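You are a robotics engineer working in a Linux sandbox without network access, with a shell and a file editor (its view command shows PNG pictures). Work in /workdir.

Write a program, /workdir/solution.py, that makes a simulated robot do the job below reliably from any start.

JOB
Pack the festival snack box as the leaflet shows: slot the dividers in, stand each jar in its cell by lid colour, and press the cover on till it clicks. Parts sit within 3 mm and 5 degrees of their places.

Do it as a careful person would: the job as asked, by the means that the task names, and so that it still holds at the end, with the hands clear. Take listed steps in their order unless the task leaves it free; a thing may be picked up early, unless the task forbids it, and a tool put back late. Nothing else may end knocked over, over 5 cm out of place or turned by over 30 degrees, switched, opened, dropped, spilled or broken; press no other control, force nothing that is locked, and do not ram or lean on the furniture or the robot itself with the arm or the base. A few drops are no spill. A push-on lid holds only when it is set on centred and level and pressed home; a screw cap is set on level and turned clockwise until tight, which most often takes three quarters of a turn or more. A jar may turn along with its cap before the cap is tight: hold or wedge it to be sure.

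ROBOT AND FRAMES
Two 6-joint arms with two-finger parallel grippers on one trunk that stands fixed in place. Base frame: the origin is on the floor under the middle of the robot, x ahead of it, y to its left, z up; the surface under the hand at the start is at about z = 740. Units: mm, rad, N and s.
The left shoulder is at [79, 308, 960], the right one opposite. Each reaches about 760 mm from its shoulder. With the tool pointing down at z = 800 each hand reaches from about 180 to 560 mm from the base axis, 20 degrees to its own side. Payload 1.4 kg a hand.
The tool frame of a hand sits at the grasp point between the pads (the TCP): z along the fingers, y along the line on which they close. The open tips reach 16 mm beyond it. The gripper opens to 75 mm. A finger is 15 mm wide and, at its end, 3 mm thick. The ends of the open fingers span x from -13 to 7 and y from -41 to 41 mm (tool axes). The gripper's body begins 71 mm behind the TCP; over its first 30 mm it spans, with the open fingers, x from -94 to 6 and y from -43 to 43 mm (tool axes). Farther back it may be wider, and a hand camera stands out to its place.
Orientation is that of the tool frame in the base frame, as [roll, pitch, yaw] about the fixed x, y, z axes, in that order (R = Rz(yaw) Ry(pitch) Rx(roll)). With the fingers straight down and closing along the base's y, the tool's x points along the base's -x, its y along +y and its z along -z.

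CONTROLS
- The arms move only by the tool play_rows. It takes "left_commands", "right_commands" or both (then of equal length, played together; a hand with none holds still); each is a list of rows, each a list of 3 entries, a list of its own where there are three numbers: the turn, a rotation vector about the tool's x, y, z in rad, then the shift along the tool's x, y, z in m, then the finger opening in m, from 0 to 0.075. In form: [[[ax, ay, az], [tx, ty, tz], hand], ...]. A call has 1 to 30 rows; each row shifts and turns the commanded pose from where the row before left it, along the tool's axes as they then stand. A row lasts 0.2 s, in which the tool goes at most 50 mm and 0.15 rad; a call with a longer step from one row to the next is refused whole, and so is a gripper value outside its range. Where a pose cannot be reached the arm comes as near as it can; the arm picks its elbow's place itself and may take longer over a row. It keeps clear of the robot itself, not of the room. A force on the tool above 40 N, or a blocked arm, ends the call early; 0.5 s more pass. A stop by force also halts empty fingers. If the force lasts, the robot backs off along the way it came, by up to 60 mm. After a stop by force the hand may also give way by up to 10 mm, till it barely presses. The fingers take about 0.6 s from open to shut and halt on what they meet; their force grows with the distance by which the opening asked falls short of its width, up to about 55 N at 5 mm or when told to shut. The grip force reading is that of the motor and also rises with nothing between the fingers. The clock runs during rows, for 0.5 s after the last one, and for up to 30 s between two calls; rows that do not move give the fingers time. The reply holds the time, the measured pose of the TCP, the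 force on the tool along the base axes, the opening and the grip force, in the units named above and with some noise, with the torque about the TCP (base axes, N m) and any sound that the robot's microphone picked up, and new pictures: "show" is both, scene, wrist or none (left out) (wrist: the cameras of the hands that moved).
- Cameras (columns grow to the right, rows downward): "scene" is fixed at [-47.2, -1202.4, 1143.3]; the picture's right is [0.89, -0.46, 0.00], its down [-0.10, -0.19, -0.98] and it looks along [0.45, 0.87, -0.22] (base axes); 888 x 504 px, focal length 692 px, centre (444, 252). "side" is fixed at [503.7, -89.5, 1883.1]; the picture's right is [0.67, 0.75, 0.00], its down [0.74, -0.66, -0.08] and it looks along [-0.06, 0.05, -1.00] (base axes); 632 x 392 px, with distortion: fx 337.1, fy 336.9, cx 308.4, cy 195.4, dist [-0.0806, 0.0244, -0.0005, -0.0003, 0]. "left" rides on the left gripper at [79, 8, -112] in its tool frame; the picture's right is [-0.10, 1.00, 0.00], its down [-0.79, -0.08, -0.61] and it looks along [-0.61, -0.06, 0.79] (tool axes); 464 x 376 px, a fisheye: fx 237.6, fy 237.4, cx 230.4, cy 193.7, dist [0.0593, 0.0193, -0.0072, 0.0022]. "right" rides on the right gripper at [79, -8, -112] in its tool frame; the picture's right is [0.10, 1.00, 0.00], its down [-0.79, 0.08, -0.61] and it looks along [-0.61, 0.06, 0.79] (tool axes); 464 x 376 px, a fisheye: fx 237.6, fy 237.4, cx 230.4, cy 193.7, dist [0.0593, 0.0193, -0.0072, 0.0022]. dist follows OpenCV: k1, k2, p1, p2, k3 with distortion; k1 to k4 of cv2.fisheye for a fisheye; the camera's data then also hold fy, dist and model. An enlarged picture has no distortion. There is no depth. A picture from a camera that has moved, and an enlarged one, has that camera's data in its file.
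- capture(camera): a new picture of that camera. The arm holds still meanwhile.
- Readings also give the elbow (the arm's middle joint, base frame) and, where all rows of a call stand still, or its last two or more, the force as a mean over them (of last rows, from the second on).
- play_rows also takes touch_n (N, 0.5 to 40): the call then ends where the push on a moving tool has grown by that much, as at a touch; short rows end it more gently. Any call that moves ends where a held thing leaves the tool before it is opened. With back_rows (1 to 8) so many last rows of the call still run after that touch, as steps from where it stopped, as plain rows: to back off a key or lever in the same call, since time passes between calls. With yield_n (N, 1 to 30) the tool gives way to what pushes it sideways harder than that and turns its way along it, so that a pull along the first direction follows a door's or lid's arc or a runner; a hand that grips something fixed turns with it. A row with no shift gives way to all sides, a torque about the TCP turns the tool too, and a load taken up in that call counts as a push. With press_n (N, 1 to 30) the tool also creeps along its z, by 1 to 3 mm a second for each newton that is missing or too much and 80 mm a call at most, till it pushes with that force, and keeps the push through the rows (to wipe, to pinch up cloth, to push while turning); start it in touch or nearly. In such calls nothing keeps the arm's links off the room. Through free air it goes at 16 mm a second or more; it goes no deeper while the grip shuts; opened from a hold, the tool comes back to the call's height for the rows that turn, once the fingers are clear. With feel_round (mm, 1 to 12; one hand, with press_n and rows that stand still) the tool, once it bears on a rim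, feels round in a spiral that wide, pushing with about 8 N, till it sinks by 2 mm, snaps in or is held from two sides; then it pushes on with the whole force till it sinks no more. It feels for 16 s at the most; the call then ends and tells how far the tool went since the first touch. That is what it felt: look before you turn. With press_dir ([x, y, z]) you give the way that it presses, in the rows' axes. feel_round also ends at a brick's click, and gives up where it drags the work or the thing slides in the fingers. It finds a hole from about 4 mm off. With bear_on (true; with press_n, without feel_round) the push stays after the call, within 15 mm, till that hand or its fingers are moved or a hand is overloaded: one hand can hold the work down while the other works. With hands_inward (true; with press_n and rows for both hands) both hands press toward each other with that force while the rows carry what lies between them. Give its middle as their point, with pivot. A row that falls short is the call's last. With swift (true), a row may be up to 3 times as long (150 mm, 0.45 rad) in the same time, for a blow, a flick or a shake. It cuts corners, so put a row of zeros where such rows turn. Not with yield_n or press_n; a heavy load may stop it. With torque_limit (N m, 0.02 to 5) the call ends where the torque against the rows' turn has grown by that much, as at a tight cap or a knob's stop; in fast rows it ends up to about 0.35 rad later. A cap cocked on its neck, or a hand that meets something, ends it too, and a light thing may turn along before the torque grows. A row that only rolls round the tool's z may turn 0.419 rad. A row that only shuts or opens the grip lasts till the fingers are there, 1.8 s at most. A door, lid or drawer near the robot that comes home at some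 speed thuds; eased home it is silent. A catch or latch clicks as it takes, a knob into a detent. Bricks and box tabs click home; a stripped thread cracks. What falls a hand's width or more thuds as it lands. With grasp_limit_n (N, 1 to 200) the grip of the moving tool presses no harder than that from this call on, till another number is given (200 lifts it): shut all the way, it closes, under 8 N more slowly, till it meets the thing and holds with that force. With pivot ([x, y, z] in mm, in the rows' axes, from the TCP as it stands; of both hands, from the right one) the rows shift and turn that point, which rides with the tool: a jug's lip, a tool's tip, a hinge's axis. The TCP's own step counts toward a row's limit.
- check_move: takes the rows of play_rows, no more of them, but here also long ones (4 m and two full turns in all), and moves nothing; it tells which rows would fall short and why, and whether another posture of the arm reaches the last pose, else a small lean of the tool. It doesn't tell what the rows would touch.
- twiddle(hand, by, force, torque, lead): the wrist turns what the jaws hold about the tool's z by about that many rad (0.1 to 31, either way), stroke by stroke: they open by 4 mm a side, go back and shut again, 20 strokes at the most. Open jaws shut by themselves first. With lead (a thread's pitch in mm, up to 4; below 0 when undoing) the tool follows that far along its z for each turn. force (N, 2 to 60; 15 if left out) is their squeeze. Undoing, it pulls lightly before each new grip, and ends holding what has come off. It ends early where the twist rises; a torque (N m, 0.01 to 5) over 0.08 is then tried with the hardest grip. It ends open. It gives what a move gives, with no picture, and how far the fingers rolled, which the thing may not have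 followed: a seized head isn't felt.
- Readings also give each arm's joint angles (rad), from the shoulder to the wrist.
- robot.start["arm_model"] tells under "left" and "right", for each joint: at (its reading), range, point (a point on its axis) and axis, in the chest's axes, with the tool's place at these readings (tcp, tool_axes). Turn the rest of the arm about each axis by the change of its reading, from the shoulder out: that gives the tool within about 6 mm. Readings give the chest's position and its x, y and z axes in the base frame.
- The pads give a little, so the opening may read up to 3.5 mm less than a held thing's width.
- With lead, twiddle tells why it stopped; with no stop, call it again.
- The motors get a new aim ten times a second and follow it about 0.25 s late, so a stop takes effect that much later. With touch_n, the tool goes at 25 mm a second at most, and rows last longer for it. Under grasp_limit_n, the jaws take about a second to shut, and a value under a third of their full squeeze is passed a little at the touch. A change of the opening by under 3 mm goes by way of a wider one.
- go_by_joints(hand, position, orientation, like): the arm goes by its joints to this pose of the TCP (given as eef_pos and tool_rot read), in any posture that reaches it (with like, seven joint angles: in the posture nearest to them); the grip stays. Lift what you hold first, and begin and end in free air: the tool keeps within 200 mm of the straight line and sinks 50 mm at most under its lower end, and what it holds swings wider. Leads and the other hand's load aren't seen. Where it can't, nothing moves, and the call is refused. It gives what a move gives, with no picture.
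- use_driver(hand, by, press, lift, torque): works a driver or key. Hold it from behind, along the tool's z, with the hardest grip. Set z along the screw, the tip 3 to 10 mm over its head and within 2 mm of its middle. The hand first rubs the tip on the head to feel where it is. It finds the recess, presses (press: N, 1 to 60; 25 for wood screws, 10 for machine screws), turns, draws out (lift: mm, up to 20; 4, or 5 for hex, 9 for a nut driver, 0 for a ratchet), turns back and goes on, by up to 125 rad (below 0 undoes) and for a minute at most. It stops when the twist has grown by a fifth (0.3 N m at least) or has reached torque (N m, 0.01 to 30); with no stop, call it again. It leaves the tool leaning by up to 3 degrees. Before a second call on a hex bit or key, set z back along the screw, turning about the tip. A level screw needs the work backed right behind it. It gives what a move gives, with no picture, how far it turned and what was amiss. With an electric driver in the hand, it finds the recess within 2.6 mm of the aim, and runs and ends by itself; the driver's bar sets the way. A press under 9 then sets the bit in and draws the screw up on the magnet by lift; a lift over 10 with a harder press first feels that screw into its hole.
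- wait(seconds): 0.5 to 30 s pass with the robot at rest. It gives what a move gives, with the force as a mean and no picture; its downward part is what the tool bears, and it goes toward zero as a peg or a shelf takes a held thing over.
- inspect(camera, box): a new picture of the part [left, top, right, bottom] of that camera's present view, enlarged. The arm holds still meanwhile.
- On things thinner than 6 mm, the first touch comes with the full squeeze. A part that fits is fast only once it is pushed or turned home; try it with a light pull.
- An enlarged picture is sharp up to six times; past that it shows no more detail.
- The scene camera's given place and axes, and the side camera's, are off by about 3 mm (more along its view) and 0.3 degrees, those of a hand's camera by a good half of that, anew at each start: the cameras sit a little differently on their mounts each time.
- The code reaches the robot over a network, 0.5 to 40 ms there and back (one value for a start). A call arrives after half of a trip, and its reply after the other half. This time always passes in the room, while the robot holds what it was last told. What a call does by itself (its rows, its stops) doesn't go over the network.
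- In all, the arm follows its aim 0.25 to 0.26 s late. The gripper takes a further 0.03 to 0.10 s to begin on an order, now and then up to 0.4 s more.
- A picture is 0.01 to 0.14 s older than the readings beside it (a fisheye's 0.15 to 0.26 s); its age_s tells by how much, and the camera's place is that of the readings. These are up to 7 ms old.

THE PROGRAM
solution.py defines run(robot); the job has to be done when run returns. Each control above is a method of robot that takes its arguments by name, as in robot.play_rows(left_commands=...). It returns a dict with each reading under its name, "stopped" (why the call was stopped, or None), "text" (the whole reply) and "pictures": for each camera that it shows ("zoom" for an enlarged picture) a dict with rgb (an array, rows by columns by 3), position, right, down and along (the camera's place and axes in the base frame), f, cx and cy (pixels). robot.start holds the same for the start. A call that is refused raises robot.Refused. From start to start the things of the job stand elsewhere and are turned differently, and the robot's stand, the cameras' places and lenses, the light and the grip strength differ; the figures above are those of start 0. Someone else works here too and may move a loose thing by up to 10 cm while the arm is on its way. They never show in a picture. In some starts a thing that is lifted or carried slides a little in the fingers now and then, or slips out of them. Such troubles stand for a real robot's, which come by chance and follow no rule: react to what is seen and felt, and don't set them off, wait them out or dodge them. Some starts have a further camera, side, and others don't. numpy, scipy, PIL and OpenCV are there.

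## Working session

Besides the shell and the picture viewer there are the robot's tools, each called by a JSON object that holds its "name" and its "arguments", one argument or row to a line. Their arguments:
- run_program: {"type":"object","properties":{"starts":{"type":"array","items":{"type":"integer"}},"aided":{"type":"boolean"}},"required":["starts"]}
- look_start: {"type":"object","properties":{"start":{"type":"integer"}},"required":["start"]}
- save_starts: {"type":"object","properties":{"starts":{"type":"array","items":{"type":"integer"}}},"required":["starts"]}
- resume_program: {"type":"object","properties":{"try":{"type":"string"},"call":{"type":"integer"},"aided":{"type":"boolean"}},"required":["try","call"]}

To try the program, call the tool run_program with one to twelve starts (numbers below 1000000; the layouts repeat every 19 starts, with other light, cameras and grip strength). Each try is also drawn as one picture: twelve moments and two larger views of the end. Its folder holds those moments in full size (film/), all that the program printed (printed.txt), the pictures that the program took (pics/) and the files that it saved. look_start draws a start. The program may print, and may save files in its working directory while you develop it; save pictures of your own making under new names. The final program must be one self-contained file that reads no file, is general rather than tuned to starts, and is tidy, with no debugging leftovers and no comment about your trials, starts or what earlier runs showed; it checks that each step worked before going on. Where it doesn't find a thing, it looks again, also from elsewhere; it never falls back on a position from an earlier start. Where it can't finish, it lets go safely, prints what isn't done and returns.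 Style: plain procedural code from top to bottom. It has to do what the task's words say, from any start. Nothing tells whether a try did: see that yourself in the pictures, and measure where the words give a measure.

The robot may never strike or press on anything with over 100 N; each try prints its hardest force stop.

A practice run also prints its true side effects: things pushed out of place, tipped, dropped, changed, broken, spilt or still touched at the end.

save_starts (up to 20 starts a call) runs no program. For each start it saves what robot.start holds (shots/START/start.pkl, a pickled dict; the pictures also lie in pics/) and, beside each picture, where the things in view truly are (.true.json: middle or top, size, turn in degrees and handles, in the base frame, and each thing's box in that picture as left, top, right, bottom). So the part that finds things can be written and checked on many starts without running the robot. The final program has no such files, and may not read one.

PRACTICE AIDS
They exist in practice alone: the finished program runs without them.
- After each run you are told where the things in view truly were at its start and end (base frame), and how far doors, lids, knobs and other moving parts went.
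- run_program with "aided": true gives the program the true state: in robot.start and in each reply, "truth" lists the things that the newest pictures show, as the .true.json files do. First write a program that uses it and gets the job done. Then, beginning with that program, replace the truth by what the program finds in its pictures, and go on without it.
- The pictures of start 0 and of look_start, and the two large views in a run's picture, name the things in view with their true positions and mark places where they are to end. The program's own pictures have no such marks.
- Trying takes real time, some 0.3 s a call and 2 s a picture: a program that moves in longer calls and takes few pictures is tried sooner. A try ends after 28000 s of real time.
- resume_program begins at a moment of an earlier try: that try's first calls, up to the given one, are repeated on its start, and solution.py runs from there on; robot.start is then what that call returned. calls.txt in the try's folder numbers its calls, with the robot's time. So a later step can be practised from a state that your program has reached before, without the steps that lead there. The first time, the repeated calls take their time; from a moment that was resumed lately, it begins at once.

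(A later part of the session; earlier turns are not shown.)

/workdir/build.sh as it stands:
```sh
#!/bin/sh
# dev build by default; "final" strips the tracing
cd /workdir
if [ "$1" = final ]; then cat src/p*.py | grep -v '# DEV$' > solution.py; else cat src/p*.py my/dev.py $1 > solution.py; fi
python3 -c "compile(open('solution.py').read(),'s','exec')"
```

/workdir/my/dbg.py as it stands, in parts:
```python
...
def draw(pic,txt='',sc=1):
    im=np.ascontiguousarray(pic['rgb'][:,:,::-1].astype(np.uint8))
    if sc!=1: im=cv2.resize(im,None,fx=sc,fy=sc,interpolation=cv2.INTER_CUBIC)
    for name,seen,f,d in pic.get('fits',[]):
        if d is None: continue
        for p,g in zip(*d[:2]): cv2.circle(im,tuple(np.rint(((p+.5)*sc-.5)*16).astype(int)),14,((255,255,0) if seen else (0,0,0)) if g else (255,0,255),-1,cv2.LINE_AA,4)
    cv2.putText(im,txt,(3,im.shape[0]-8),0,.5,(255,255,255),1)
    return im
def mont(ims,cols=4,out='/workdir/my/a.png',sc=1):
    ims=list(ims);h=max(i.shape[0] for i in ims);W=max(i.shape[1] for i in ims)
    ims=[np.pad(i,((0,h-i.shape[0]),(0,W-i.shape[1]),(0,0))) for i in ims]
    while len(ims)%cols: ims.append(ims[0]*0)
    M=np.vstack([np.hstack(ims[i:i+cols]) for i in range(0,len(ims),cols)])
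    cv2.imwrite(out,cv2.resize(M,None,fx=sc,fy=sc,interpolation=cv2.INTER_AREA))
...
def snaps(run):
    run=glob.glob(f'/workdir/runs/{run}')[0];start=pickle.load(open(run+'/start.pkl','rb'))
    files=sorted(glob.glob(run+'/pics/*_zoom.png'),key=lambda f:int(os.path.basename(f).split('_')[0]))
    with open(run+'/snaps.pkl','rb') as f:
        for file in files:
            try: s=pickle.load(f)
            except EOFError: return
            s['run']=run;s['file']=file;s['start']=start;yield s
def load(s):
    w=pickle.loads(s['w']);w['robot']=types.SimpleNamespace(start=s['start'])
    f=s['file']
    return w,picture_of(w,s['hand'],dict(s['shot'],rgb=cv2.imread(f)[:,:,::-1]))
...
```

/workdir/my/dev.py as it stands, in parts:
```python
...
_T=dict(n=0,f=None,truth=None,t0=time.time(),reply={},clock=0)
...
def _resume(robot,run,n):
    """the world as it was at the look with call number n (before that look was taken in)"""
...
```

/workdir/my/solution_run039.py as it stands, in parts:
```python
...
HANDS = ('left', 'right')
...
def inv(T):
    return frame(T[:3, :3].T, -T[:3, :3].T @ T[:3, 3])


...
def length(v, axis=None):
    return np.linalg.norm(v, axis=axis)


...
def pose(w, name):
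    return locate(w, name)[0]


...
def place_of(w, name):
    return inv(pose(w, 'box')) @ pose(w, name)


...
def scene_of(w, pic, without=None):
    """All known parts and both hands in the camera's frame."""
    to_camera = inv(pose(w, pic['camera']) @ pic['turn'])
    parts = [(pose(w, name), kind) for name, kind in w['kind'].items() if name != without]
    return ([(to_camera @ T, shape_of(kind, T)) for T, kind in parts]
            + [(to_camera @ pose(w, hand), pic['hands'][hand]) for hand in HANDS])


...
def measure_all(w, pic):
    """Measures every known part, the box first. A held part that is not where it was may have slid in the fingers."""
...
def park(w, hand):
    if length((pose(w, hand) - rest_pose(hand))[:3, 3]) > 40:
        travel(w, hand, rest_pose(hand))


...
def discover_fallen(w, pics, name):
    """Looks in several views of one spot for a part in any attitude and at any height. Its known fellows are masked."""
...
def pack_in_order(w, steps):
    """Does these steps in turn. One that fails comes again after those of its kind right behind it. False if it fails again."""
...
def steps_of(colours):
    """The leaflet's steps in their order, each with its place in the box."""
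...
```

View /workdir/my/b.png

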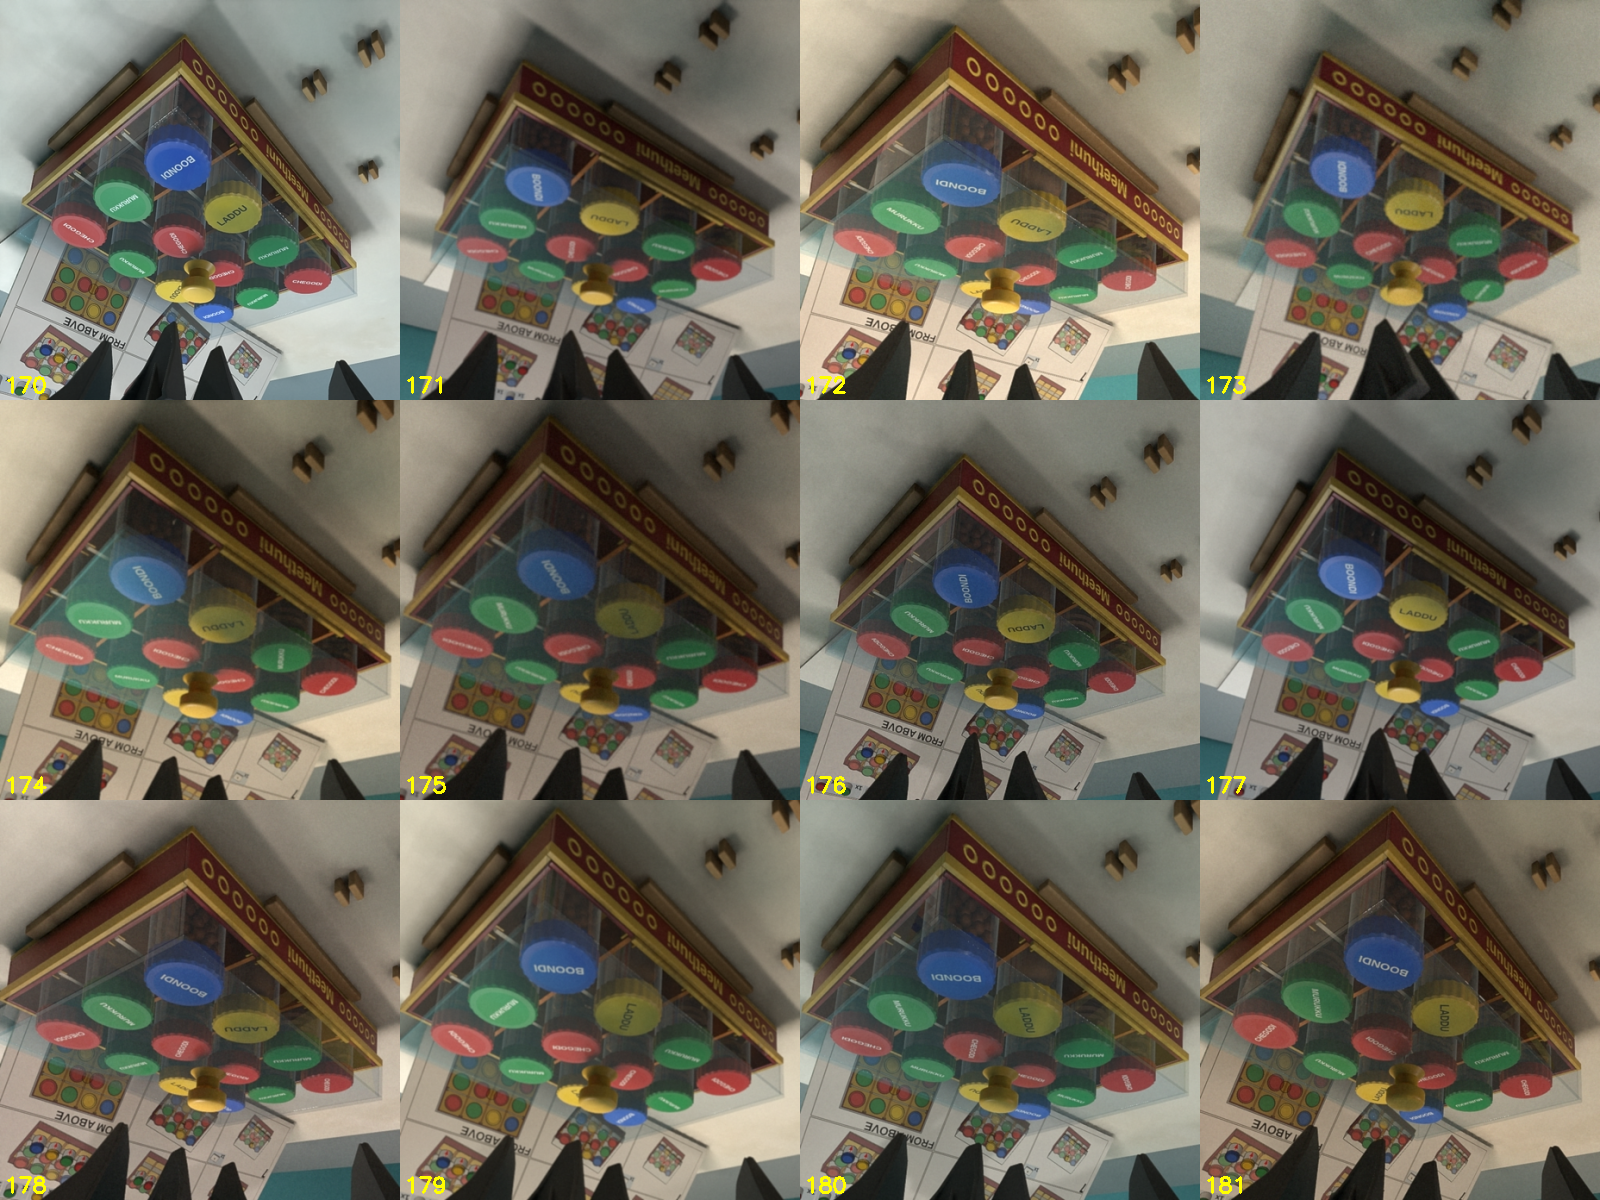

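```bash
cd /workdir && python - <<'E'
import glob,os,cv2,numpy as np
d='runs/039_start166'
calls=[int(l.split()[0]) for l in open(d+'/calls.txt') if 'inspect' in l]
fs=sorted(glob.glob(d+'/pics/*_zoom.png'),key=lambda f:int(os.path.basename(f).split('_')[0]))
print(len(calls),len(fs))
ims=[]
for c,f in zip(calls,fs):
    if 200<=c<=226:
        im=cv2.resize(cv2.imread(f),(380,380));cv2.putText(im,str(c),(4,372),0,.7,(0,255,255),2);ims.append(im)
ims=ims[:8]
cv2.imwrite('my/a.png',np.vstack([np.hstack(ims[:4]),np.hstack(ims[4:8])]))
E
grep -h "STOP" runs/029_*/trace.txt runs/030_*/trace.txt runs/034_*/trace.txt | cut -d' ' -f2- | cut -c1-120 | sort | uniq -c
```

```text
145 145
      1 == TAKE green 14 right [ 570. -141.  781.] cost 13.6 lean 0 0 STOPOVER [-100.5 -354.    22. ][90.   0.9  0.9] tilt -4 he
      1 == TAKE red 10 right [ 614. -165.  804.] cost 1.2 lean 0 0 STOPOVER [-160. -160.    0.][ 0.   0.  -1.9] tilt 29 heading 
      1 == TAKE red 10 right [ 635. -130.  803.] cost 1.7 lean 0 0 STOPOVER [-160. -120.    0.][ 0.   0.  -0.1] tilt 34 heading 
      1 == TAKE red 10 right [661. -49. 802.] cost 3.2 lean 0 0 STOPOVER [-160.  100.    0.][0.  0.  0.3] tilt 46 heading 15 t 7
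      1 == TAKE red 8 right [ 483. -132.  781.] cost 13.0 lean 0 0 STOPOVER [-159.5 -366.    22. ][   1.3 -126.7 -126.7] tilt -4
      1 STOP stopped in row 11 (left hand): the held thing left the tool; the commanded pose is now the measured one
      3 STOP stopped in row 12 (left hand): the held thing left the tool; the commanded pose is now the measured one
      1 STOP stopped in row 16 (left hand): the held thing left the tool; the commanded pose is now the measured one
      1 STOP stopped in row 20 (left hand): the held thing left the tool; the commanded pose is now the measured one
      1 STOP stopped in row 9 (right hand): the held thing left the tool; the commanded pose is now the measured one
```

View /workdir/my/a.png

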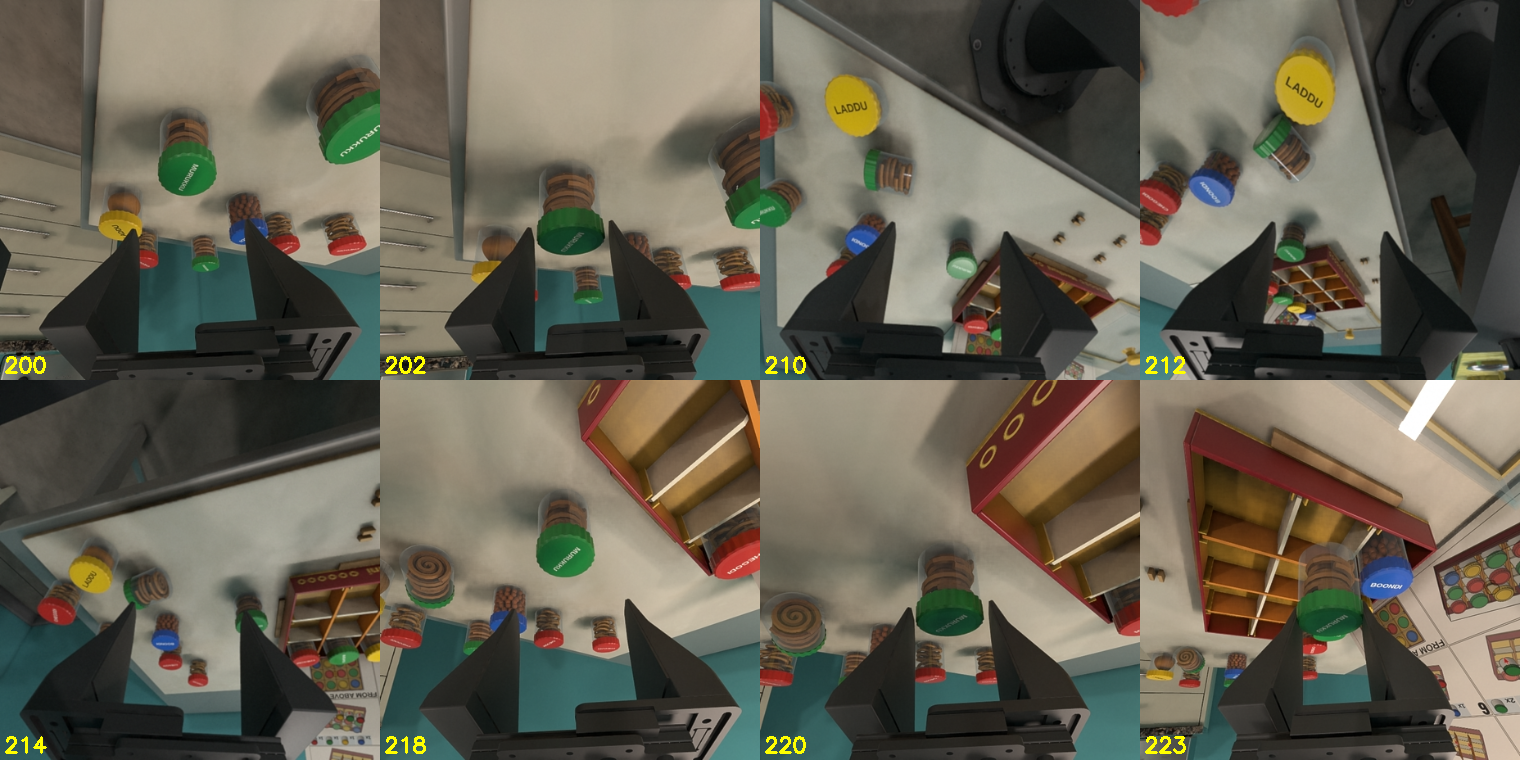

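```bash
cd /workdir && cat > my/n10.py <<'E'
exec(open('/workdir/my/dbg.py').read())
import re
cv2.setNumThreads(1)
ev=[]
for f in sorted(glob.glob('runs/03[138]_*/trace.txt')):
    run=f.split('/')[1];seen=set()
    for l in open(f):
        m=re.match(r'(\d+) FALLEN ((short|long) \d) \[([^\]]*)\]',l)
        if m and (m[3]=='short' or run[:3]=='038' or run[-3:] in('t76','108','115')) and m[2] not in seen:
            seen.add(m[2]);ev.append((run,int(m[1]),m[2],np.array(m[4].split(),float)))
print(len(ev),'events',flush=True)
for run,n,name,old in ev[int(sys.argv[1])::2]:
    pics=[]
    for s in [s for s in snaps(run) if s['n']<=n][-3:]:
        w,pic=load(s);measure_all(w,pic);pic['eye']=pose(w,pic['camera'])@pic['turn'];pic['scene']=scene_of(w,pic);pics.append(pic)
    discover_fallen(w,pics,name)
    print(run,n,name,'old',old,'new',name in w['kind'] and place_of(w,name)[:3,3].round(1),flush=True)
E
export OMP_NUM_THREADS=1 OPENBLAS_NUM_THREADS=1
timeout 560 python my/n10.py 0 > /tmp/a.txt 2>&1 &
timeout 560 python my/n10.py 1 > /tmp/b.txt 2>&1; wait; cat /tmp/a.txt /tmp/b.txt
```

```text
44 events
031_start76 68 long 0 old [-164.     5.3    0.3] new [-164.     5.4    0.2]
031_start77 116 short 4 old [-179.4  282.5    0.5] new [-153.5  282.5   10.7]
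031_start80 125 short 4 old [-148.7  278.4    0. ] new [-148.7  278.4    0. ]
031_start82 98 short 2 old [-110.3  276.7    8.9] new [-110.3  276.7    8.9]
031_start86 157 short 3 old [-144.7  285.     3.6] new False
031_start91 151 short 3 old [-185.1  280.1    0. ] new [-185.1  280.1    0. ]
033_start107 361 short 4 old [-135.3  268.9    0. ] new [-135.3  268.9    0. ]
033_start108 160 long 1 old [-126.7   -2.9    1.1] new [-126.7   -2.9    1.1]
033_start108 791 short 2 old [-103.5  282.7    0. ] new [-103.5  282.7    0. ]
033_start110 137 short 3 old [-141.3  276.3    3.6] new [-141.3  276.3    3.6]
033_start111 182 short 3 old [-152.6  231.7    9.5] new [-152.6  231.7    9.5]
033_start113 155 short 3 old [-140.4  284.5    0. ] new [-140.4  284.5    0. ]
033_start114 230 short 2 old [-105.9  278.5   -2. ] new [-105.9  278.5   -2. ]
033_start115 256 short 4 old [-88.2 -10.6  11.2] new [-88.2 -10.6  11.2]
033_start119 187 short 3 old [-136.9  271.4    0. ] new [-136.9  271.4    0. ]
033_start121 201 short 3 old [-135.9  263.6   -0. ] new [-117.5  262.4   32. ]
038_start131 81 long 1 old [74.3  1.2  5.5] new [-104.6  -13.1   -0.1]
038_start134 103 short 4 old [-142.7  240.4    1.6] new [-116.6  240.4   11.6]
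038_start136 54 long 0 old [-27.4  28.5  20.1] new [-27.4  28.6  20. ]
038_start139 125 short 4 old [-129.8  229.1   10.5] new [-129.8  229.1   10.5]
038_start141 107 short 3 old [-43.4 199.5  37.1] new [-43.4 199.5  37.1]
038_start144 160 short 3 old [-37.9 185.   37.2] new [-37.9 185.   37.2]
44 events
031_start76 219 short 3 old [-141.6  279.3    4.1] new [-141.6  279.3    4.1]
031_start79 175 short 4 old [-157.5  270.2    1.2] new [-157.5  270.2    1.2]
031_start81 129 short 4 old [-157.4  265.6    1.5] new [-157.4  265.7    1.4]
031_start83 109 short 4 old [-184.6  279.5    0. ] new [-184.6  279.5    0. ]
031_start87 153 short 3 old [-114.1  274.5   13.2] new [-114.1  274.5   13.2]
031_start94 145 short 2 old [-115.4  281.    11.6] new [-115.4  281.    11.7]
033_start108 52 long 0 old [-141.1  -13.1    8.4] new [-141.1  -13.1    8.4]
033_start108 752 short 4 old [-185.8  281.7   11.5] new [-185.8  281.7   11.5]
033_start109 156 short 4 old [-143.   256.     1.7] new [-116.8  255.8   11.8]
033_start111 137 short 4 old [-172.6  282.2    0. ] new [-172.6  282.2    0. ]
033_start112 226 short 2 old [-95.8 265.6   0. ] new [-95.8 265.6   0. ]
033_start113 192 short 2 old [-111.1  277.7    8.8] new [-111.1  277.7    8.8]
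033_start115 51 long 1 old [-175.1   -0.3   11.2] new [-175.1   -0.3   11.2]
033_start117 121 short 2 old [-92.4 270.9   0. ] new [-92.4 270.9   0. ]
033_start119 226 short 2 old [-69.  240.7  35.4] new [-69.  240.7  35.4]
033_start121 320 short 2 old [-87.3   1.5  -2.7] new [-87.3   1.5  -2.7]
038_start132 121 short 4 old [-45.8 176.5  36.9] new [-45.8 176.5  36.9]
038_start135 61 long 1 old [-132.8   -2.1    9.6] new [-132.8   -2.1    9.6]
038_start137 107 short 3 old [-61.1 220.9  36.9] new [-61.1 220.9  36.9]
038_start140 111 short 3 old [-18.6 119.2  37.3] new [-18.6 119.2  37.3]
038_start143 112 short 3 old [-51.2 204.1  38.7] new [-51.2 204.1  38.7]
038_start149 82 long 1 old [-129.3   -1.8    1.5] new [-129.3   -1.8    1.5]
```

```bash
cd /workdir && cat > my/n11.py <<'E'
exec(open('/workdir/my/dbg.py').read())
cv2.setNumThreads(1)
new=share_of;ns={**globals()};exec(open('my/src_pre039/p3_vision.py').read(),ns);old=ns['share_of']
ims=[]
for arg in sys.argv[2:]:
    run,n,name=arg.split(':');n=int(n)
    for share_of in (old,new):
        pics=[]
        for s in [s for s in snaps(run) if s['n']<=n][-3:]:
            w,pic=load(s);measure_all(w,pic);pic['eye']=pose(w,pic['camera'])@pic['turn'];pic['scene']=scene_of(w,pic);pics.append(pic)
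        discover_fallen(w,pics,name);B=inv(pose(w,'box'))
        t=max(w['tried'],key=lambda t:t[0]);f=t[5];z=f['marks'][:,2]
        print(run,n,'old' if share_of is old else 'new',name in w['kind'],round(t[1],2),t[2],(B@t[3])[:3,3].round(),round(t[3][2,2],2),'top',f['good'][z>27.5].sum(),(z>27.5).sum(),'bottom',f['good'][z<.5].sum(),(z<.5).sum(),flush=True)
        for pic,d in zip(pics,t[4]): ims.append(draw(dict(pic,fits=[('x',True,None,d)]),'',.6))
mont(ims,6,sys.argv[1])
E
export OMP_NUM_THREADS=1 OPENBLAS_NUM_THREADS=1
python my/n11.py my/a.png '038_start134:103:short 4' '033_start109:156:short 4' '033_start121:201:short 3' > /tmp/a.txt 2>&1 &
python my/n11.py my/b.png '031_start77:116:short 4' '031_start86:157:short 3' > /tmp/b.txt 2>&1; wait; cat /tmp/a.txt /tmp/b.txt
```

```text
038_start134 103 old True 0.88 127 [-143.  240.    2.] 0.34 top 0 0 bottom 77 95
038_start134 103 new True 0.73 103 [-117.  240.   12.] -0.36 top 76 100 bottom 0 2
033_start109 156 old True 0.88 129 [-143.  256.    2.] 0.36 top 4 5 bottom 74 84
033_start109 156 new True 0.74 104 [-117.  256.   12.] -0.34 top 73 91 bottom 4 4
033_start121 201 old True 0.81 175 [-136.  264.   -0.] 0.73 top 7 10 bottom 119 126
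033_start121 201 new True 0.68 98 [-117.  262.   32.] -0.36 top 72 86 bottom 11 15
031_start77 116 old True 0.91 131 [-179.  283.    0.] 0.4 top 0 0 bottom 76 80
031_start77 116 new True 0.8 114 [-153.  283.   11.] -0.33 top 76 86 bottom 0 0
031_start86 157 old True 0.73 106 [-144.  285.    1.] 0.4 top 0 1 bottom 50 80
031_start86 157 new False 0.57 86 [-117.  285.   12.] -0.34 top 48 86 bottom 0 0
```

View /workdir/my/a.png

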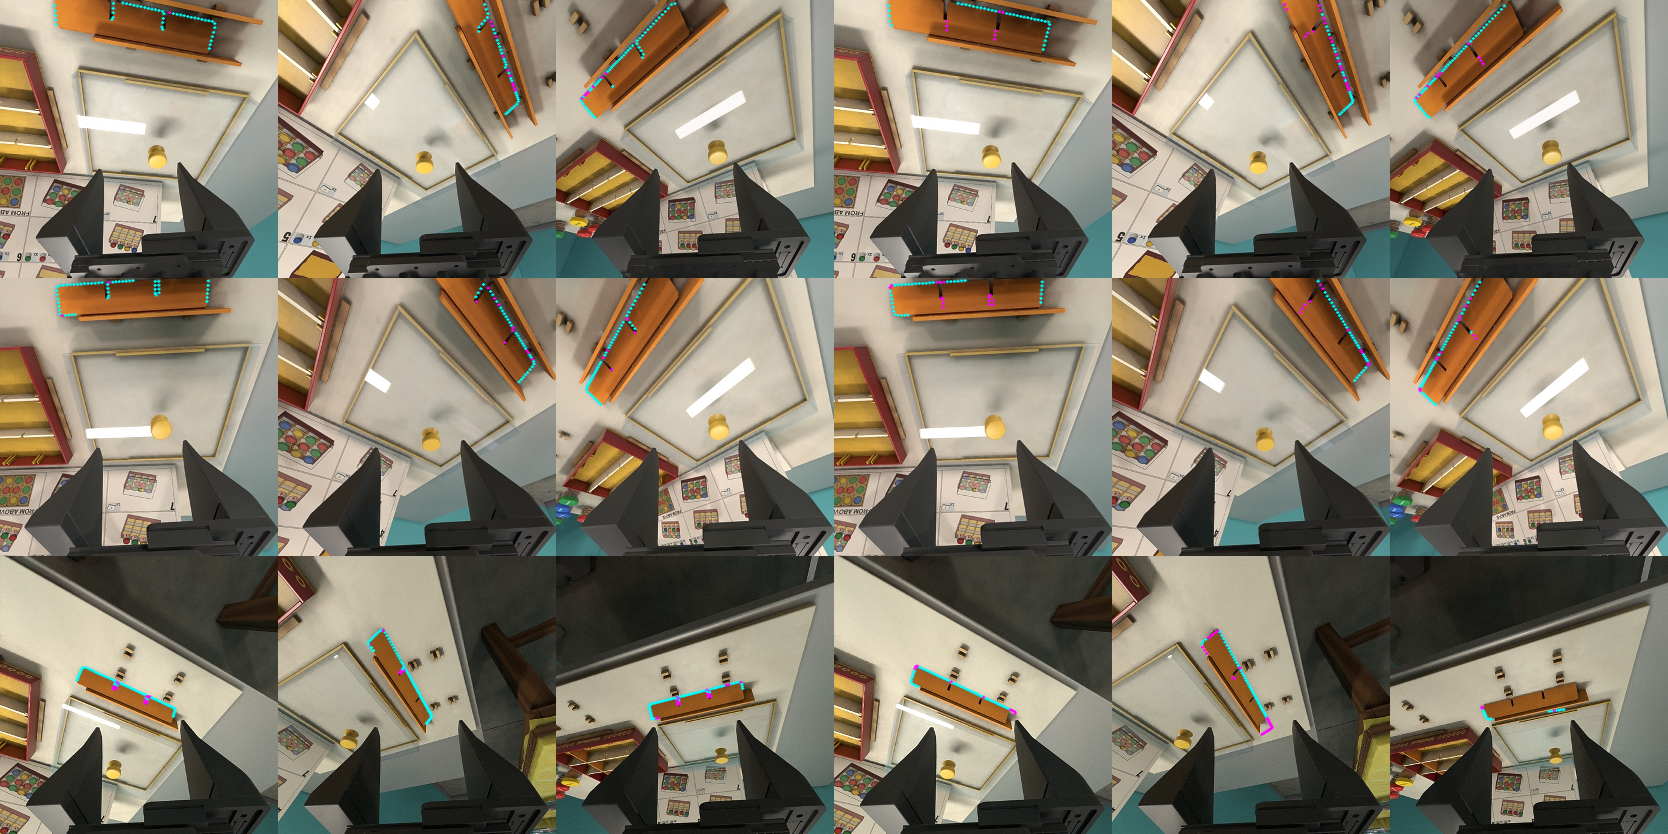

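```bash
cd /workdir && cp my/src_pre039/p3_vision.py src/p3_vision.py && diff -r my/src_pre039 src
cat > my/n12.py <<'E'
exec(open('/workdir/my/dbg.py').read())
import re
cv2.setNumThreads(1)
ev=[]
for f in sorted(glob.glob('runs/03[138]_*/trace.txt')):
    run=f.split('/')[1];seen=[]
    for l in open(f):
        m=re.match(r'(\d+) FALLEN (long \d) \[([^\]]*)\]',l)
        if m:
            p=np.array(m[3].split(),float)
            if all(abs(p[0]-q[0])>5 for q in seen): seen.append(p);ev.append((run,int(m[1]),m[2],p))
print(len(ev),'events',flush=True)
for run,n,name,old in ev[int(sys.argv[1])::2]:
    pics=[]
    for s in [s for s in snaps(run) if s['n']<=n][-3:]:
        w,pic=load(s);measure_all(w,pic);pic['eye']=pose(w,pic['camera'])@pic['turn'];pic['scene']=scene_of(w,pic);pics.append(pic)
    discover_fallen(w,pics,name)
    if name in w['kind'] and length(place_of(w,name)[:3,3]-old)<1.5: print('same',end=' ',flush=True)
    else: print('\n',run,n,name,'old',old,'new',name in w['kind'] and place_of(w,name)[:3,3].round(1),flush=True)
E
export OMP_NUM_THREADS=1 OPENBLAS_NUM_THREADS=1
python my/n12.py 0 > /tmp/a.txt 2>&1 &
python my/n12.py 1 > /tmp/b.txt 2>&1; wait; cat /tmp/a.txt /tmp/b.txt
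```

```text
diff -r my/src_pre039/p2_shapes.py src/p2_shapes.py
143a144
> SHAPES['leaning long'] = [dict(piece, paint=PAINT_NUMBER['ivory']) for piece in SHAPES['long']]
155c156,159
<     return SHAPES['flat ' + kind if kind in HALF_LENGTH and T[2, 2] < 0.7 else kind]
---
>     """Which face of a divider is lit depends on how far it leans."""
>     if kind in HALF_LENGTH and T[2, 2] < 0.7:
>         return SHAPES['flat ' + kind]
>     return SHAPES['leaning long' if kind == 'long' and T[2, 2] < 0.96 else kind]
diff -r my/src_pre039/p6_find.py src/p6_find.py
17c17
< FALLEN_PROOF = dict(dict.fromkeys(COLOURS, (0.68, 30)), cover=(0.47, 220), long=(0.71, 120), short=(0.62, 90))
---
> FALLEN_PROOF = dict(dict.fromkeys(COLOURS, (0.68, 30)), cover=(0.47, 220), long=(0.73, 120), short=(0.62, 90))
Still running in the background as job /tmp/bash_jobs.1000/263b044f16c4 (pid 13298).
```

```bash
cat /tmp/a.txt /tmp/b.txt; cd /workdir; sed -n 70,86p runs/038_start131/trace.txt | cut -c1-150; sed -n 58,70p runs/038_start131/calls.txt | tr '\n' ';'
```

```text
41 events
same same same same same same same same same same same same same same same same 
 033_start119 50 long 1 old [-107.3    6.    -2. ] new False
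same same same same 41 events
same same same same same same same same same same 
 033_start110 47 long 0 old [-169.4   -1.8    8.7] new [-168.6   -1.9    7.2]
same same same same same same same 
 038_start131 81 long 1 old [74.3  1.2  5.5] new [-104.6  -13.1   -0.1]
same 59 look l box:0.92/85 long1:0.63/149 | at [-136.8    0.1   14. ] tilt[0. 0.] E[0.2 0.1 0. ]
60 gap 0.0 2.0 52.9 moved [-0.7  0.6  0.1]
61 DROPPING in row 10
61 STOP dev drop
61 HEARD thud
63 FORGET long 1 [390.2  51.5 752. ]
64 move l 13 [377.  52. 915.] err [-0.  -0.3 -2.1] [ 0.1 -0.1 -0.1] F [ 3. -2.  1.] w 74.9
65 discover [] rejected [] 0.0
65 look l box:0.80/322
66 move l 11 [332.  41. 905.] err [-1.2 -1.5 -0.6] [ 0.1  0.1 -0.3] F [ 2. -3.  1.] w 74.9
67 discover [] rejected [] 0.0
67 look l box:0.91/213
68 move l 19 [370. 107. 905.] err [ 0.8  1.4 -0.8] [ 0.2 -0.   0. ] F [ 2. -2.  1.] w 74.9
69 discover [] rejected [] 0.0
69 look l box:0.92/203
69 FALLEN long 1 False [(0.54, 284, [-224.0, -0.0, -14.0]), (0.63, 106, [28.0, -4.0, 22.0])] 91
70 move l 11 [349.  54. 915.] err [-0.5 -0.5 -0.1] [-0.2 -0.  -0.2] F [-2.  3. -1.] w 74.9
58 161.2 s play_rows;59 161.2 s inspect;60 162.7 s play_rows;61 167.0 s play_rows;62 167.8 s go_by_joints;63 168.5 s go_by_joints;64 172.2 s play_rows;65 172.2 s inspect;66 175.8 s play_rows;67 175.8 s inspect;68 181.1 s play_rows;69 181.1 s inspect;70 214.4 s play_rows;
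```

```bash
cd /workdir && cat > /tmp/x.py <<'E'
def _run(robot):
    w=_resume(robot,'038_start131',65)
    steps=steps_of(['blue','yellow','green','red','green','red','red','green','red','green','yellow','blue'])
    _T['most']=14
    print(pack_in_order(w,steps[1:2]))
    for hand in HANDS: park(w,hand)
E
./build.sh /tmp/x.py
```

```text
(no output)
```

{"name": "resume_program", "arguments": {
  "try": "038_start131",
  "call": 65,
  "aided": true
}}

```text
start 131: the program ran to its end; ended at 1905 s after 476 calls; force stops 0; side effects: none; picture: runs/041_start131/film.png
truly, at the start (base frame, mm): long divider middle [342.0, 50.0, 766.0], turned -90.0 degrees; long divider middle [380.0, 50.0, 766.0], turned -90.0 degrees; short divider middle [332.0, 330.0, 766.0], turned -90.0 degrees; short divider middle [367.0, 330.0, 766.0], turned -90.0 degrees; short divider middle [402.0, 330.0, 766.0], turned -90.0 degrees; boondi jar middle [426.0, -261.0, 778.0], turned -89.0 degrees; laddu jar middle [526.0, -123.0, 778.0], turned -118.0 degrees; murukku jar middle [383.0, -201.0, 778.0], turned 95.0 degrees; chegodi jar middle [580.0, -280.0, 778.0], turned -18.0 degrees; murukku jar middle [461.0, -139.0, 778.0], turned 175.0 degrees; chegodi jar middle [372.0, -350.0, 778.0], turned -90.0 degrees; chegodi jar middle [630.0, -175.0, 778.0], turned 49.0 degrees; murukku jar middle [492.0, -338.0, 778.0], turned -73.0 degrees; chegodi jar middle [372.0, -125.0, 778.0], turned -90.0 degrees; murukku jar middle [615.0, -349.0, 778.0], turned -105.0 degrees; laddu jar middle [338.0, -273.0, 778.0], turned -131.0 degrees
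truly, at the end (base frame, mm): long divider middle [436.0, 38.0, 757.0], turned -90.0 degrees; long divider middle [480.0, 48.0, 758.0], turned -89.0 degrees; short divider middle [333.0, 330.0, 766.0], turned -90.0 degrees; short divider middle [368.0, 330.0, 766.0], turned -90.0 degrees; short divider middle [403.0, 330.0, 766.0], turned -90.0 degrees; boondi jar middle [427.0, -261.0, 778.0], turned -89.0 degrees; laddu jar middle [527.0, -123.0, 778.0], turned -118.0 degrees; murukku jar middle [384.0, -201.0, 778.0], turned 95.0 degrees; chegodi jar middle [581.0, -280.0, 778.0], turned -18.0 degrees; murukku jar middle [462.0, -139.0, 778.0], turned 175.0 degrees; chegodi jar middle [373.0, -350.0, 778.0], turned -90.0 degrees; chegodi jar middle [631.0, -175.0, 778.0], turned 49.0 degrees; murukku jar middle [493.0, -338.0, 778.0], turned -73.0 degrees; chegodi jar middle [175.0, -27.0, 68.0], turned -97.0 degrees; murukku jar middle [616.0, -349.0, 778.0], turned -105.0 degrees; laddu jar middle [339.0, -273.0, 778.0], turned -131.0 degrees
False
```

```bash
cd /workdir && grep -vE " move | discover | look | settle " runs/041_start131/trace.txt | cut -c1-200 | head -60
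```

```text
65 ==== PACK long [-29.   0.] box [521.9  52.5] 0.39
71 FALLEN long 1 [-104.5  -13.1    0.5][-16.7  16.7 -87.2] [(0.93, 390, [-105.0, -13.0, 0.0]), (0.92, 384, [-105.0, -13.0, 0.0])] 30
71 == TAKE long 1 left [419.  16. 784.] cost 48.9 lean 0 0 STOPOVER [-53.  202.   38.5][ 79.3 -50.6 -50.6] tilt -10 heading -88 t 182.9
78 push 8 d [-2.7 -3.5 -7.2] F [-0.5  0.4  5.3]
79 gap 0.0 7.8 53.1 moved [-7.1 -0.9  5.9]
80 gap 41 40.6 0.1 moved [ 4.3  0.  -6. ]
81 TAKE -> False
81 PUT long 1 False off (inf, array([ -50.8, -215.5,  -38.8]))
81 == TAKE long 1 left [420.  16. 784.] cost 49.8 lean 0 0 STOPOVER [-53.  202.   38.5][ 79.3 -50.6 -50.6] tilt -10 heading -88 t 232.6
96 push 8 d [-0.5 -1.1 -1.9] F [ 0.2 -0.9  5.9]
97 gap 0.0 2.7 52.8 moved [-9.1 -3.1 -9.2]
98 NOTE left hand out of reach, approached as far as the arm can: row 1 (row 1: the arm can't take that pose from this posture; short by 0.0 mm and 0.087 rad)
100 gap 41 40.6 0.1 moved [ 5.5  1.1 10.5]
101 TAKE -> False
101 FORGET long 1 [423.   38.7 752. ]
101 PUT long 1 False off False
107 FALLEN long 1 [-89.9  -3.6  12. ][-80.8 -71.8  56.1] [(0.93, 308, [-90.0, -4.0, 12.0]), (0.93, 306, [-90.0, -4.0, 11.0])] 27
107 == TAKE long 1 left [401. -52. 769.] cost 48.1 lean 0 0 STOPOVER [-45.9 194.9  38.5][ 88.4 -19.6 -19.6] tilt 15 heading -98 t 284.7
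115 push 8 d [-0.5 -1.7 -0. ] F [-0.1  0.5  4.3]
116 gap 0.0 26.9 52.9 moved [ 4.3 -0.7 -0.3]
117 STOP stopped in row 11 (left hand): the held thing left the tool; the commanded pose is now the measured one
119 FORGET long 1 [433.4  48.9 752. ]
125 FALLEN long 1 [-80.1 -10.9   5. ][-59.8 -54.5  74.3] [(0.98, 230, [-80.0, -11.0, 5.0]), (0.98, 228, [-80.0, -11.0, 5.0])] 29
125 == TAKE long 1 left [428.  22. 769.] cost 31.3 lean 0 0 STOPOVER [-64.  203.4  38.5][ 88.4 -19.6 -19.6] tilt 2 heading -93 t 350.6
140 gap 0.0 0.0 34.2 moved [18.8 -0.6 -0.3]
141 gap 41 40.6 0.1 moved [-17.5   0.5   0.5]
142 TAKE -> False
142 PUT long 1 False off (inf, array([ -15.8, -214.7,  -34.2]))
142 == TAKE long 1 left [428.  21. 769.] cost 31.3 lean 0 0 STOPOVER [-64.  203.3  38.5][ 88.4 -19.6 -19.6] tilt 1 heading -93 t 441.3
157 push 8 d [0.4 0.5 1.5] F [ 2.3 -2.1 11.6]
158 gap 0.0 0.0 31.6 moved [  3.3  -1.  -14.4]
159 gap 41 41.3 0.1 moved [-9.8 -1.5 -0.7]
160 TAKE -> False
160 FORGET long 1 [444.4  40.4 752. ]
160 PUT long 1 False off False
166 FALLEN long 1 [-78.  -11.2   3.3][-58.6 -54.9  74.9] [(0.94, 227, [-78.0, -11.0, 3.0]), (0.93, 227, [-78.0, -11.0, 3.0])] 29
166 == TAKE long 1 left [430.  21. 769.] cost 31.3 lean 0 0 STOPOVER [-64.  203.4  38.5][ 88.4 -19.6 -19.6] tilt 1 heading -92 t 516.5
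181 push 8 d [1.  0.7 1.4] F [-2.8  1.6  7.8]
182 gap 0.0 0.0 31.2 moved [ -2.3  -1.  -15.8]
183 gap 41 40.6 0.1 moved [-4.6  0.4  0.1]
184 TAKE -> False
184 PUT long 1 False off (inf, array([ -13.7, -215.1,  -35.6]))
184 == TAKE long 1 left [430.  21. 769.] cost 31.3 lean 0 0 STOPOVER [-64.  203.4  38.5][ 88.4 -19.6 -19.6] tilt 1 heading -92 t 608.0
199 push 8 d [0.3 0.8 1.1] F [-2.7  2.3  6.5]
200 gap 0.0 0.0 35.1 moved [ -1.8  -2.  -14.6]
201 gap 41 41.3 0.0 moved [-4.7  0.1  0.4]
202 TAKE -> False
202 FORGET long 1 [444.6  40.3 752. ]
202 PUT long 1 False off False
208 FALLEN long 1 [-77.5 -11.3   2.8][-58.5 -55.2  74.9] [(0.94, 214, [-78.0, -11.0, 3.0]), (0.93, 211, [-78.0, -11.0, 3.0])] 27
208 == TAKE long 1 left [431.  21. 769.] cost 31.3 lean 0 0 STOPOVER [-64.  203.4  38.5][ 88.4 -19.6 -19.6] tilt 1 heading -92 t 683.6
223 push 8 d [0.5 0.5 1. ] F [-3.1  0.2  8. ]
224 gap 0.0 0.0 31.7 moved [ -5.7   0.3 -12.4]
225 gap 41 41.0 0.0 moved [ 0.3 -0.4 -0.2]
226 TAKE -> False
226 PUT long 1 False off (inf, array([ -13.1, -215.1,  -36.1]))
226 == TAKE long 1 left [431.  21. 769.] cost 31.3 lean 0 0 STOPOVER [-64.  203.4  38.5][ 88.4 -19.6 -19.6] tilt 0 heading -92 t 774.7
241 push 8 d [0.2 0.6 1.1] F [-0.9  0.3  6.7]
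242 gap 0.0 0.0 33.6 moved [ -5.7   0.6 -14. ]
243 gap 41 41.3 0.1 moved [ 0.3 -0.5 -0.3]
```

```bash
cd /workdir && grep -vE " move | discover | look | settle |gap 41|PUT|push|TAKE ->" runs/041_start131/trace.txt | cut -c1-170 | sed -n 27,90p; grep -E "^(7[0-9]|8[0-9]|9[0-9]|10[0-9]|11[0-7]) (move|settle)" runs/041_start131/trace.txt | cut -c1-130
```

```text
208 == TAKE long 1 left [431.  21. 769.] cost 31.3 lean 0 0 STOPOVER [-64.  203.4  38.5][ 88.4 -19.6 -19.6] tilt 1 heading -92 t 683.6
224 gap 0.0 0.0 31.7 moved [ -5.7   0.3 -12.4]
226 == TAKE long 1 left [431.  21. 769.] cost 31.3 lean 0 0 STOPOVER [-64.  203.4  38.5][ 88.4 -19.6 -19.6] tilt 0 heading -92 t 774.7
242 gap 0.0 0.0 33.6 moved [ -5.7   0.6 -14. ]
244 FORGET long 1 [445.1  40.3 752. ]
250 FALLEN long 1 [-76.9 -11.3   1.9][-57.5 -54.8  75.5] [(0.9, 211, [-77.0, -11.0, 2.0]), (0.9, 204, [-77.0, -11.0, 2.0])] 36
250 == TAKE long 1 left [433.  61. 769.] cost 31.3 lean 0 0 STOPOVER [-63.9 203.4  38.5][ 88.4 -19.6 -19.6] tilt 1 heading -91 t 851.2
266 gap 0.0 0.0 32.1 moved [ -3.3  -1.2 -10.3]
268 == TAKE long 1 left [432.  61. 769.] cost 31.3 lean 0 0 STOPOVER [-63.9 203.4  38.5][ 88.4 -19.6 -19.6] tilt 0 heading -91 t 943.3
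284 gap 0.0 2.0 53.0 moved [20.1 -1.3 17.6]
286 FORGET long 1 [444.9  40.2 752. ]
292 FALLEN long 1 [-76.2 -12.5  -0.2][ 58.2 -58.5 -75. ] [(0.85, 192, [-76.0, -13.0, -0.0]), (0.83, 177, [-74.0, -12.0, 6.0])] 40
292 == TAKE long 1 left [433.  19. 768.] cost 31.3 lean 0 0 STOPOVER [-63.9 203.4  38.5][ 88.4 -19.6 -19.6] tilt 0 heading -89 t 993.5
308 gap 0.0 3.5 53.1 moved [ 9.5 -1.2 15.7]
310 PACK FAILED
310 ==== PACK long [-29.   0.] box [521.9  52.5] 0.39
310 == TAKE long 1 left [432.  60. 769.] cost 31.3 lean 0 0 STOPOVER [-63.9 203.4  38.5][ 88.4 -19.6 -19.6] tilt 0 heading -89 t 1067.5
326 gap 0.0 5.1 52.9 moved [ 6.  -0.7  9.2]
327 NOTE left hand out of reach, approached as far as the arm can: row 1 (row 1: the arm can't take that pose from this posture; short by 0.0 mm and 0.07 rad)
330 FORGET long 1 [447.9  39.8 752. ]
336 FALLEN long 1 [-99.3 -14.2   1.5][ 69.3 -69.3 -69.3] [(0.97, 343, [-99.0, -14.0, 1.0]), (0.96, 340, [-99.0, -14.0, 1.0])] 35
336 PLAN ['long 1'] None 5.3
336 == SLIDE long 1 left [  0.3 -45. ]
340 FORGET long 1 [423.   -7.4 752. ]
348 FALLEN long 1 [-97.7 -56.8   1.5][ 69.4 -69.  -69. ] [(0.99, 333, [-98.0, -57.0, 2.0]), (0.98, 330, [-98.0, -57.0, 2.0])] 32
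348 PLAN ['long 1'] None 5.4
348 PLAN ['long 1'] None 5.8
348 PLAN ['long 1'] None 5.5
348 PLAN ['long 1'] None 5.4
348 PLAN ['long 1'] None 5.6
348 PLAN ['long 1'] None 5.6
348 == SLIDE long 1 right [ -1.3 100. ]
354 FORGET long 1 [423.4  95.1 752. ]
362 FALLEN long 1 [-100.2  -51.5    1.5][ 69.8 -68.4 -68.4] [(0.87, 279, [-100.0, -52.0, 2.0]), (0.87, 279, [-100.0, -52.0, 2.0])] 36
362 == TAKE long 1 left [410. -88. 769.] cost 50.4 lean 0 0 STOPOVER [-45.8 195.   38.5][ 88.4 -19.6 -19.6] tilt 34 heading -88 t 1275.7
366 HEARD thud, thud
371 gap 0.0 26.9 53.3 moved [-1.8  0.6 -0.2]
380 == TAKE long 1 left [429. 253. 803.] cost 25.7 lean 0.75 0 tilt 4 heading -25 t 1346.8
386 gap 0.0 2.3 53.6 moved [2.3 2.8 6.6]
402 eased [2.1 4.8] J3 -35
405 gap 20 20.3 0.0 moved [-0.1 -0.4  0.3]
414 FORGET red 8 [ 378.2 -123.7  752. ]
414 == TAKE long 1 left [493.  73. 784.] cost 0.6 lean 0 0 tilt 6 heading -90 t 1436.0
420 gap 0.0 0.0 40.6 moved [-0.1 -0.  -0.1]
421 gap 20 19.9 0.1 moved [ 0.   0.1 -0.1]
422 == TAKE long 1 left [493.  73. 785.] cost 0.6 lean 0 0 tilt 6 heading -89 t 1455.0
427 gap 0.0 0.0 40.7 moved [-2.1  0.4 -3.9]
428 gap 20 19.9 0.1 moved [ 6.6 -0.7 -0. ]
429 FORGET long 1 [488.7  51.5 752. ]
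435 FALLEN long 1 [-33.3  -0.2   5.1][ 40.4 -40.5 -83.1] [(0.99, 344, [-33.0, -0.0, 5.0]), (0.88, 359, [-33.0, -0.0, 5.0])] 33
435 PLAN ['long 1'] None 5.3
435 == SLIDE long 1 left [  0.4 -45. ]
440 FORGET long 1 [489.1   7.1 752. ]
447 FALLEN long 1 False [(0.81, 167, [-29.0, 2.0, -20.0]), (0.33, 126, [-40.0, -6.0, 0.0])] 36
453 FALLEN long 1 [-28.2  -1.7   5.5][ 69.6 -68.8 -68.8] [(0.96, 265, [-28.0, -2.0, 7.0]), (0.69, 168, [-27.0, 8.0, -20.0])] 37
453 == TAKE long 1 left [479.  70. 768.] cost 31.3 lean 0 0 STOPOVER [-63.9 203.5  38.5][ 88.4 -19.6 -19.6] tilt 0 heading -89 t 1594.4
469 gap 0.0 0.0 30.8 moved [-15.8  -0.2  -0.2]
471 == TAKE long 1 left [480.  70. 768.] cost 31.4 lean 0 0 STOPOVER [-63.9 203.5  38.5][ 88.4 -19.6 -19.6] tilt 0 heading -89 t 1686.9
487 gap 0.0 35.9 53.2 moved [-1.6 -0.   0.1]
489 FORGET long 1 [494.3  51.  752. ]
495 FALLEN long 1 False [(0.79, 162, [-28.0, 6.0, -21.0]), (0.65, 125, [-95.0, -12.0, 4.0])] 27
501 FALLEN long 1 [-27.   -0.8   5.5][ 69.7 -68.7 -68.7] [(0.95, 248, [-27.0, -1.0, 7.0]), (0.73, 165, [-28.0, 4.0, -20.0])] 31
501 == TAKE long 1 left [480.  71. 768.] cost 31.3 lean 0 0 STOPOVER [-63.9 203.5  38.5][ 88.4 -19.6 -19.6] tilt 0 heading -89 t 1782.3
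517 gap 0.0 35.9 53.3 moved [-0.5  0.1  0.1]
70 move l 19 [370. 107. 905.] err [-0.   0.2 -1.5] [0.2 0.1 0.2] F [ 2. -3.  0.] w 74.9
72 move l 22 [375.  15. 816.] err [-2.9 -1.7 -2.2] [-1.1  0.3 -0.2] F [ 0. -1.  2.] w 74.9
74 move l 8 [420.  16. 783.] err [-0.3  1.6  3.7] [ 0.5  0.1 -0.2] F [-4.  4.  3.] w 41.0
75 move l 4 [420.  16. 783.] err [0.3 1.8 3.8] [ 0.5  0.1 -0.2] F [-3.  3.  4.] w 41.0
76 move l 4 [420.  16. 783.] err [-0.2  0.3  2.7] [ 0.5  0.1 -0. ] F [-2.  3.  2.] w 41.0
76 settle l True 2 [1.6 3.9] [0.4 2.9]
81 move l 8 [371.   9. 813.] err [-2.4 -0.7 -3.2] [0.1 0.5 0.2] F [ 2. -2. -1.] w 41.0
82 move l 3 [375.  15. 815.] err [-1.6  1.2 -1.5] [ 0.   0.7 -0. ] F [-0. -2. -2.] w 74.9
84 move l 8 [423.  16. 784.] err [ 3.4 -1.5  4.4] [-0.4 -0.7  0.1] F [-1.  1.  1.] w 41.0
85 move l 5 [423.  16. 784.] err [ 2.1 -1.6  3.7] [-0.4 -0.7  0.1] F [1. 1. 3.] w 40.6
86 move l 4 [423.  16. 784.] err [ 1.5 -1.6  3.8] [-0.4 -0.9  0.1] F [ 2. -2.  4.] w 40.6
87 move l 5 [423.  16. 784.] err [ 0.7 -2.3  3.7] [-0.3 -0.8 -0. ] F [ 1. -1.  4.] w 40.6
88 move l 4 [423.  16. 784.] err [ 0.9 -1.2  3.4] [-0.3 -1.1  0.1] F [ 0. -1.  4.] w 40.6
89 move l 4 [423.  16. 784.] err [ 0.9 -1.2  3.9] [-0.3 -1.   0.2] F [-2.  2.  2.] w 41.0
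89 settle l False 5 [3.8 4.6] [1.6 4.2]
91 move l 4 [423.  16. 784.] err [2.3 0.5 3.8] [ 0.5 -0.8 -0.2] F [ 0. -1.  4.] w 40.6
92 move l 4 [423.  16. 784.] err [ 2.2 -0.   3.5] [ 0.2 -1.3 -0.1] F [0. 2. 3.] w 40.6
94 move l 4 [423.  16. 784.] err [ 2.  -1.   3.9] [-0.1 -1.1 -0. ] F [-0.  1.  2.] w 41.0
95 move l 4 [423.  16. 784.] err [ 1.5 -0.8  3.6] [ 0. -1. -0.] F [ 1. -2.  4.] w 40.6
95 settle l False 5 [1.2 3.9] [1.6 3.6]
101 move l 8 [375.  12. 817.] err [-1.2 -0.8 -3.5] [-0.1  0.5  0. ] F [ 0. -3. -1.] w 40.6
102 move l 23 [403.  44. 914.] err [ 0.3 -0.  -0. ] [-0.3 -0.1 -0.2] F [-4.  3. -2.] w 74.5
104 move l 11 [365.  27. 905.] err [-0.9 -0.6 -1.7] [ 0.2  0.1 -0. ] F [ 2. -3.  0.] w 74.5
106 move l 19 [402.  94. 905.] err [ 1.   1.1 -1.1] [ 0.1 -0.   0.3] F [ 2. -2.  0.] w 74.5
108 move l 15 [401. -52. 824.] err [-1.  -2.9  1.1] [-0.2 -0.3 -0.3] F [-0. -0.  1.] w 74.5
110 move l 8 [401. -52. 769.] err [0.3 2.3 3.4] [0.1 0.1 0.3] F [-0.  0.  2.] w 40.6
113 move l 4 [401. -52. 769.] err [ 0.7 -0.2  2.8] [ 0.2 -0.4  0. ] F [-4.  5.  2.] w 40.6
113 settle l True 3 [2.4 3.5] [0.8 2.9]
```

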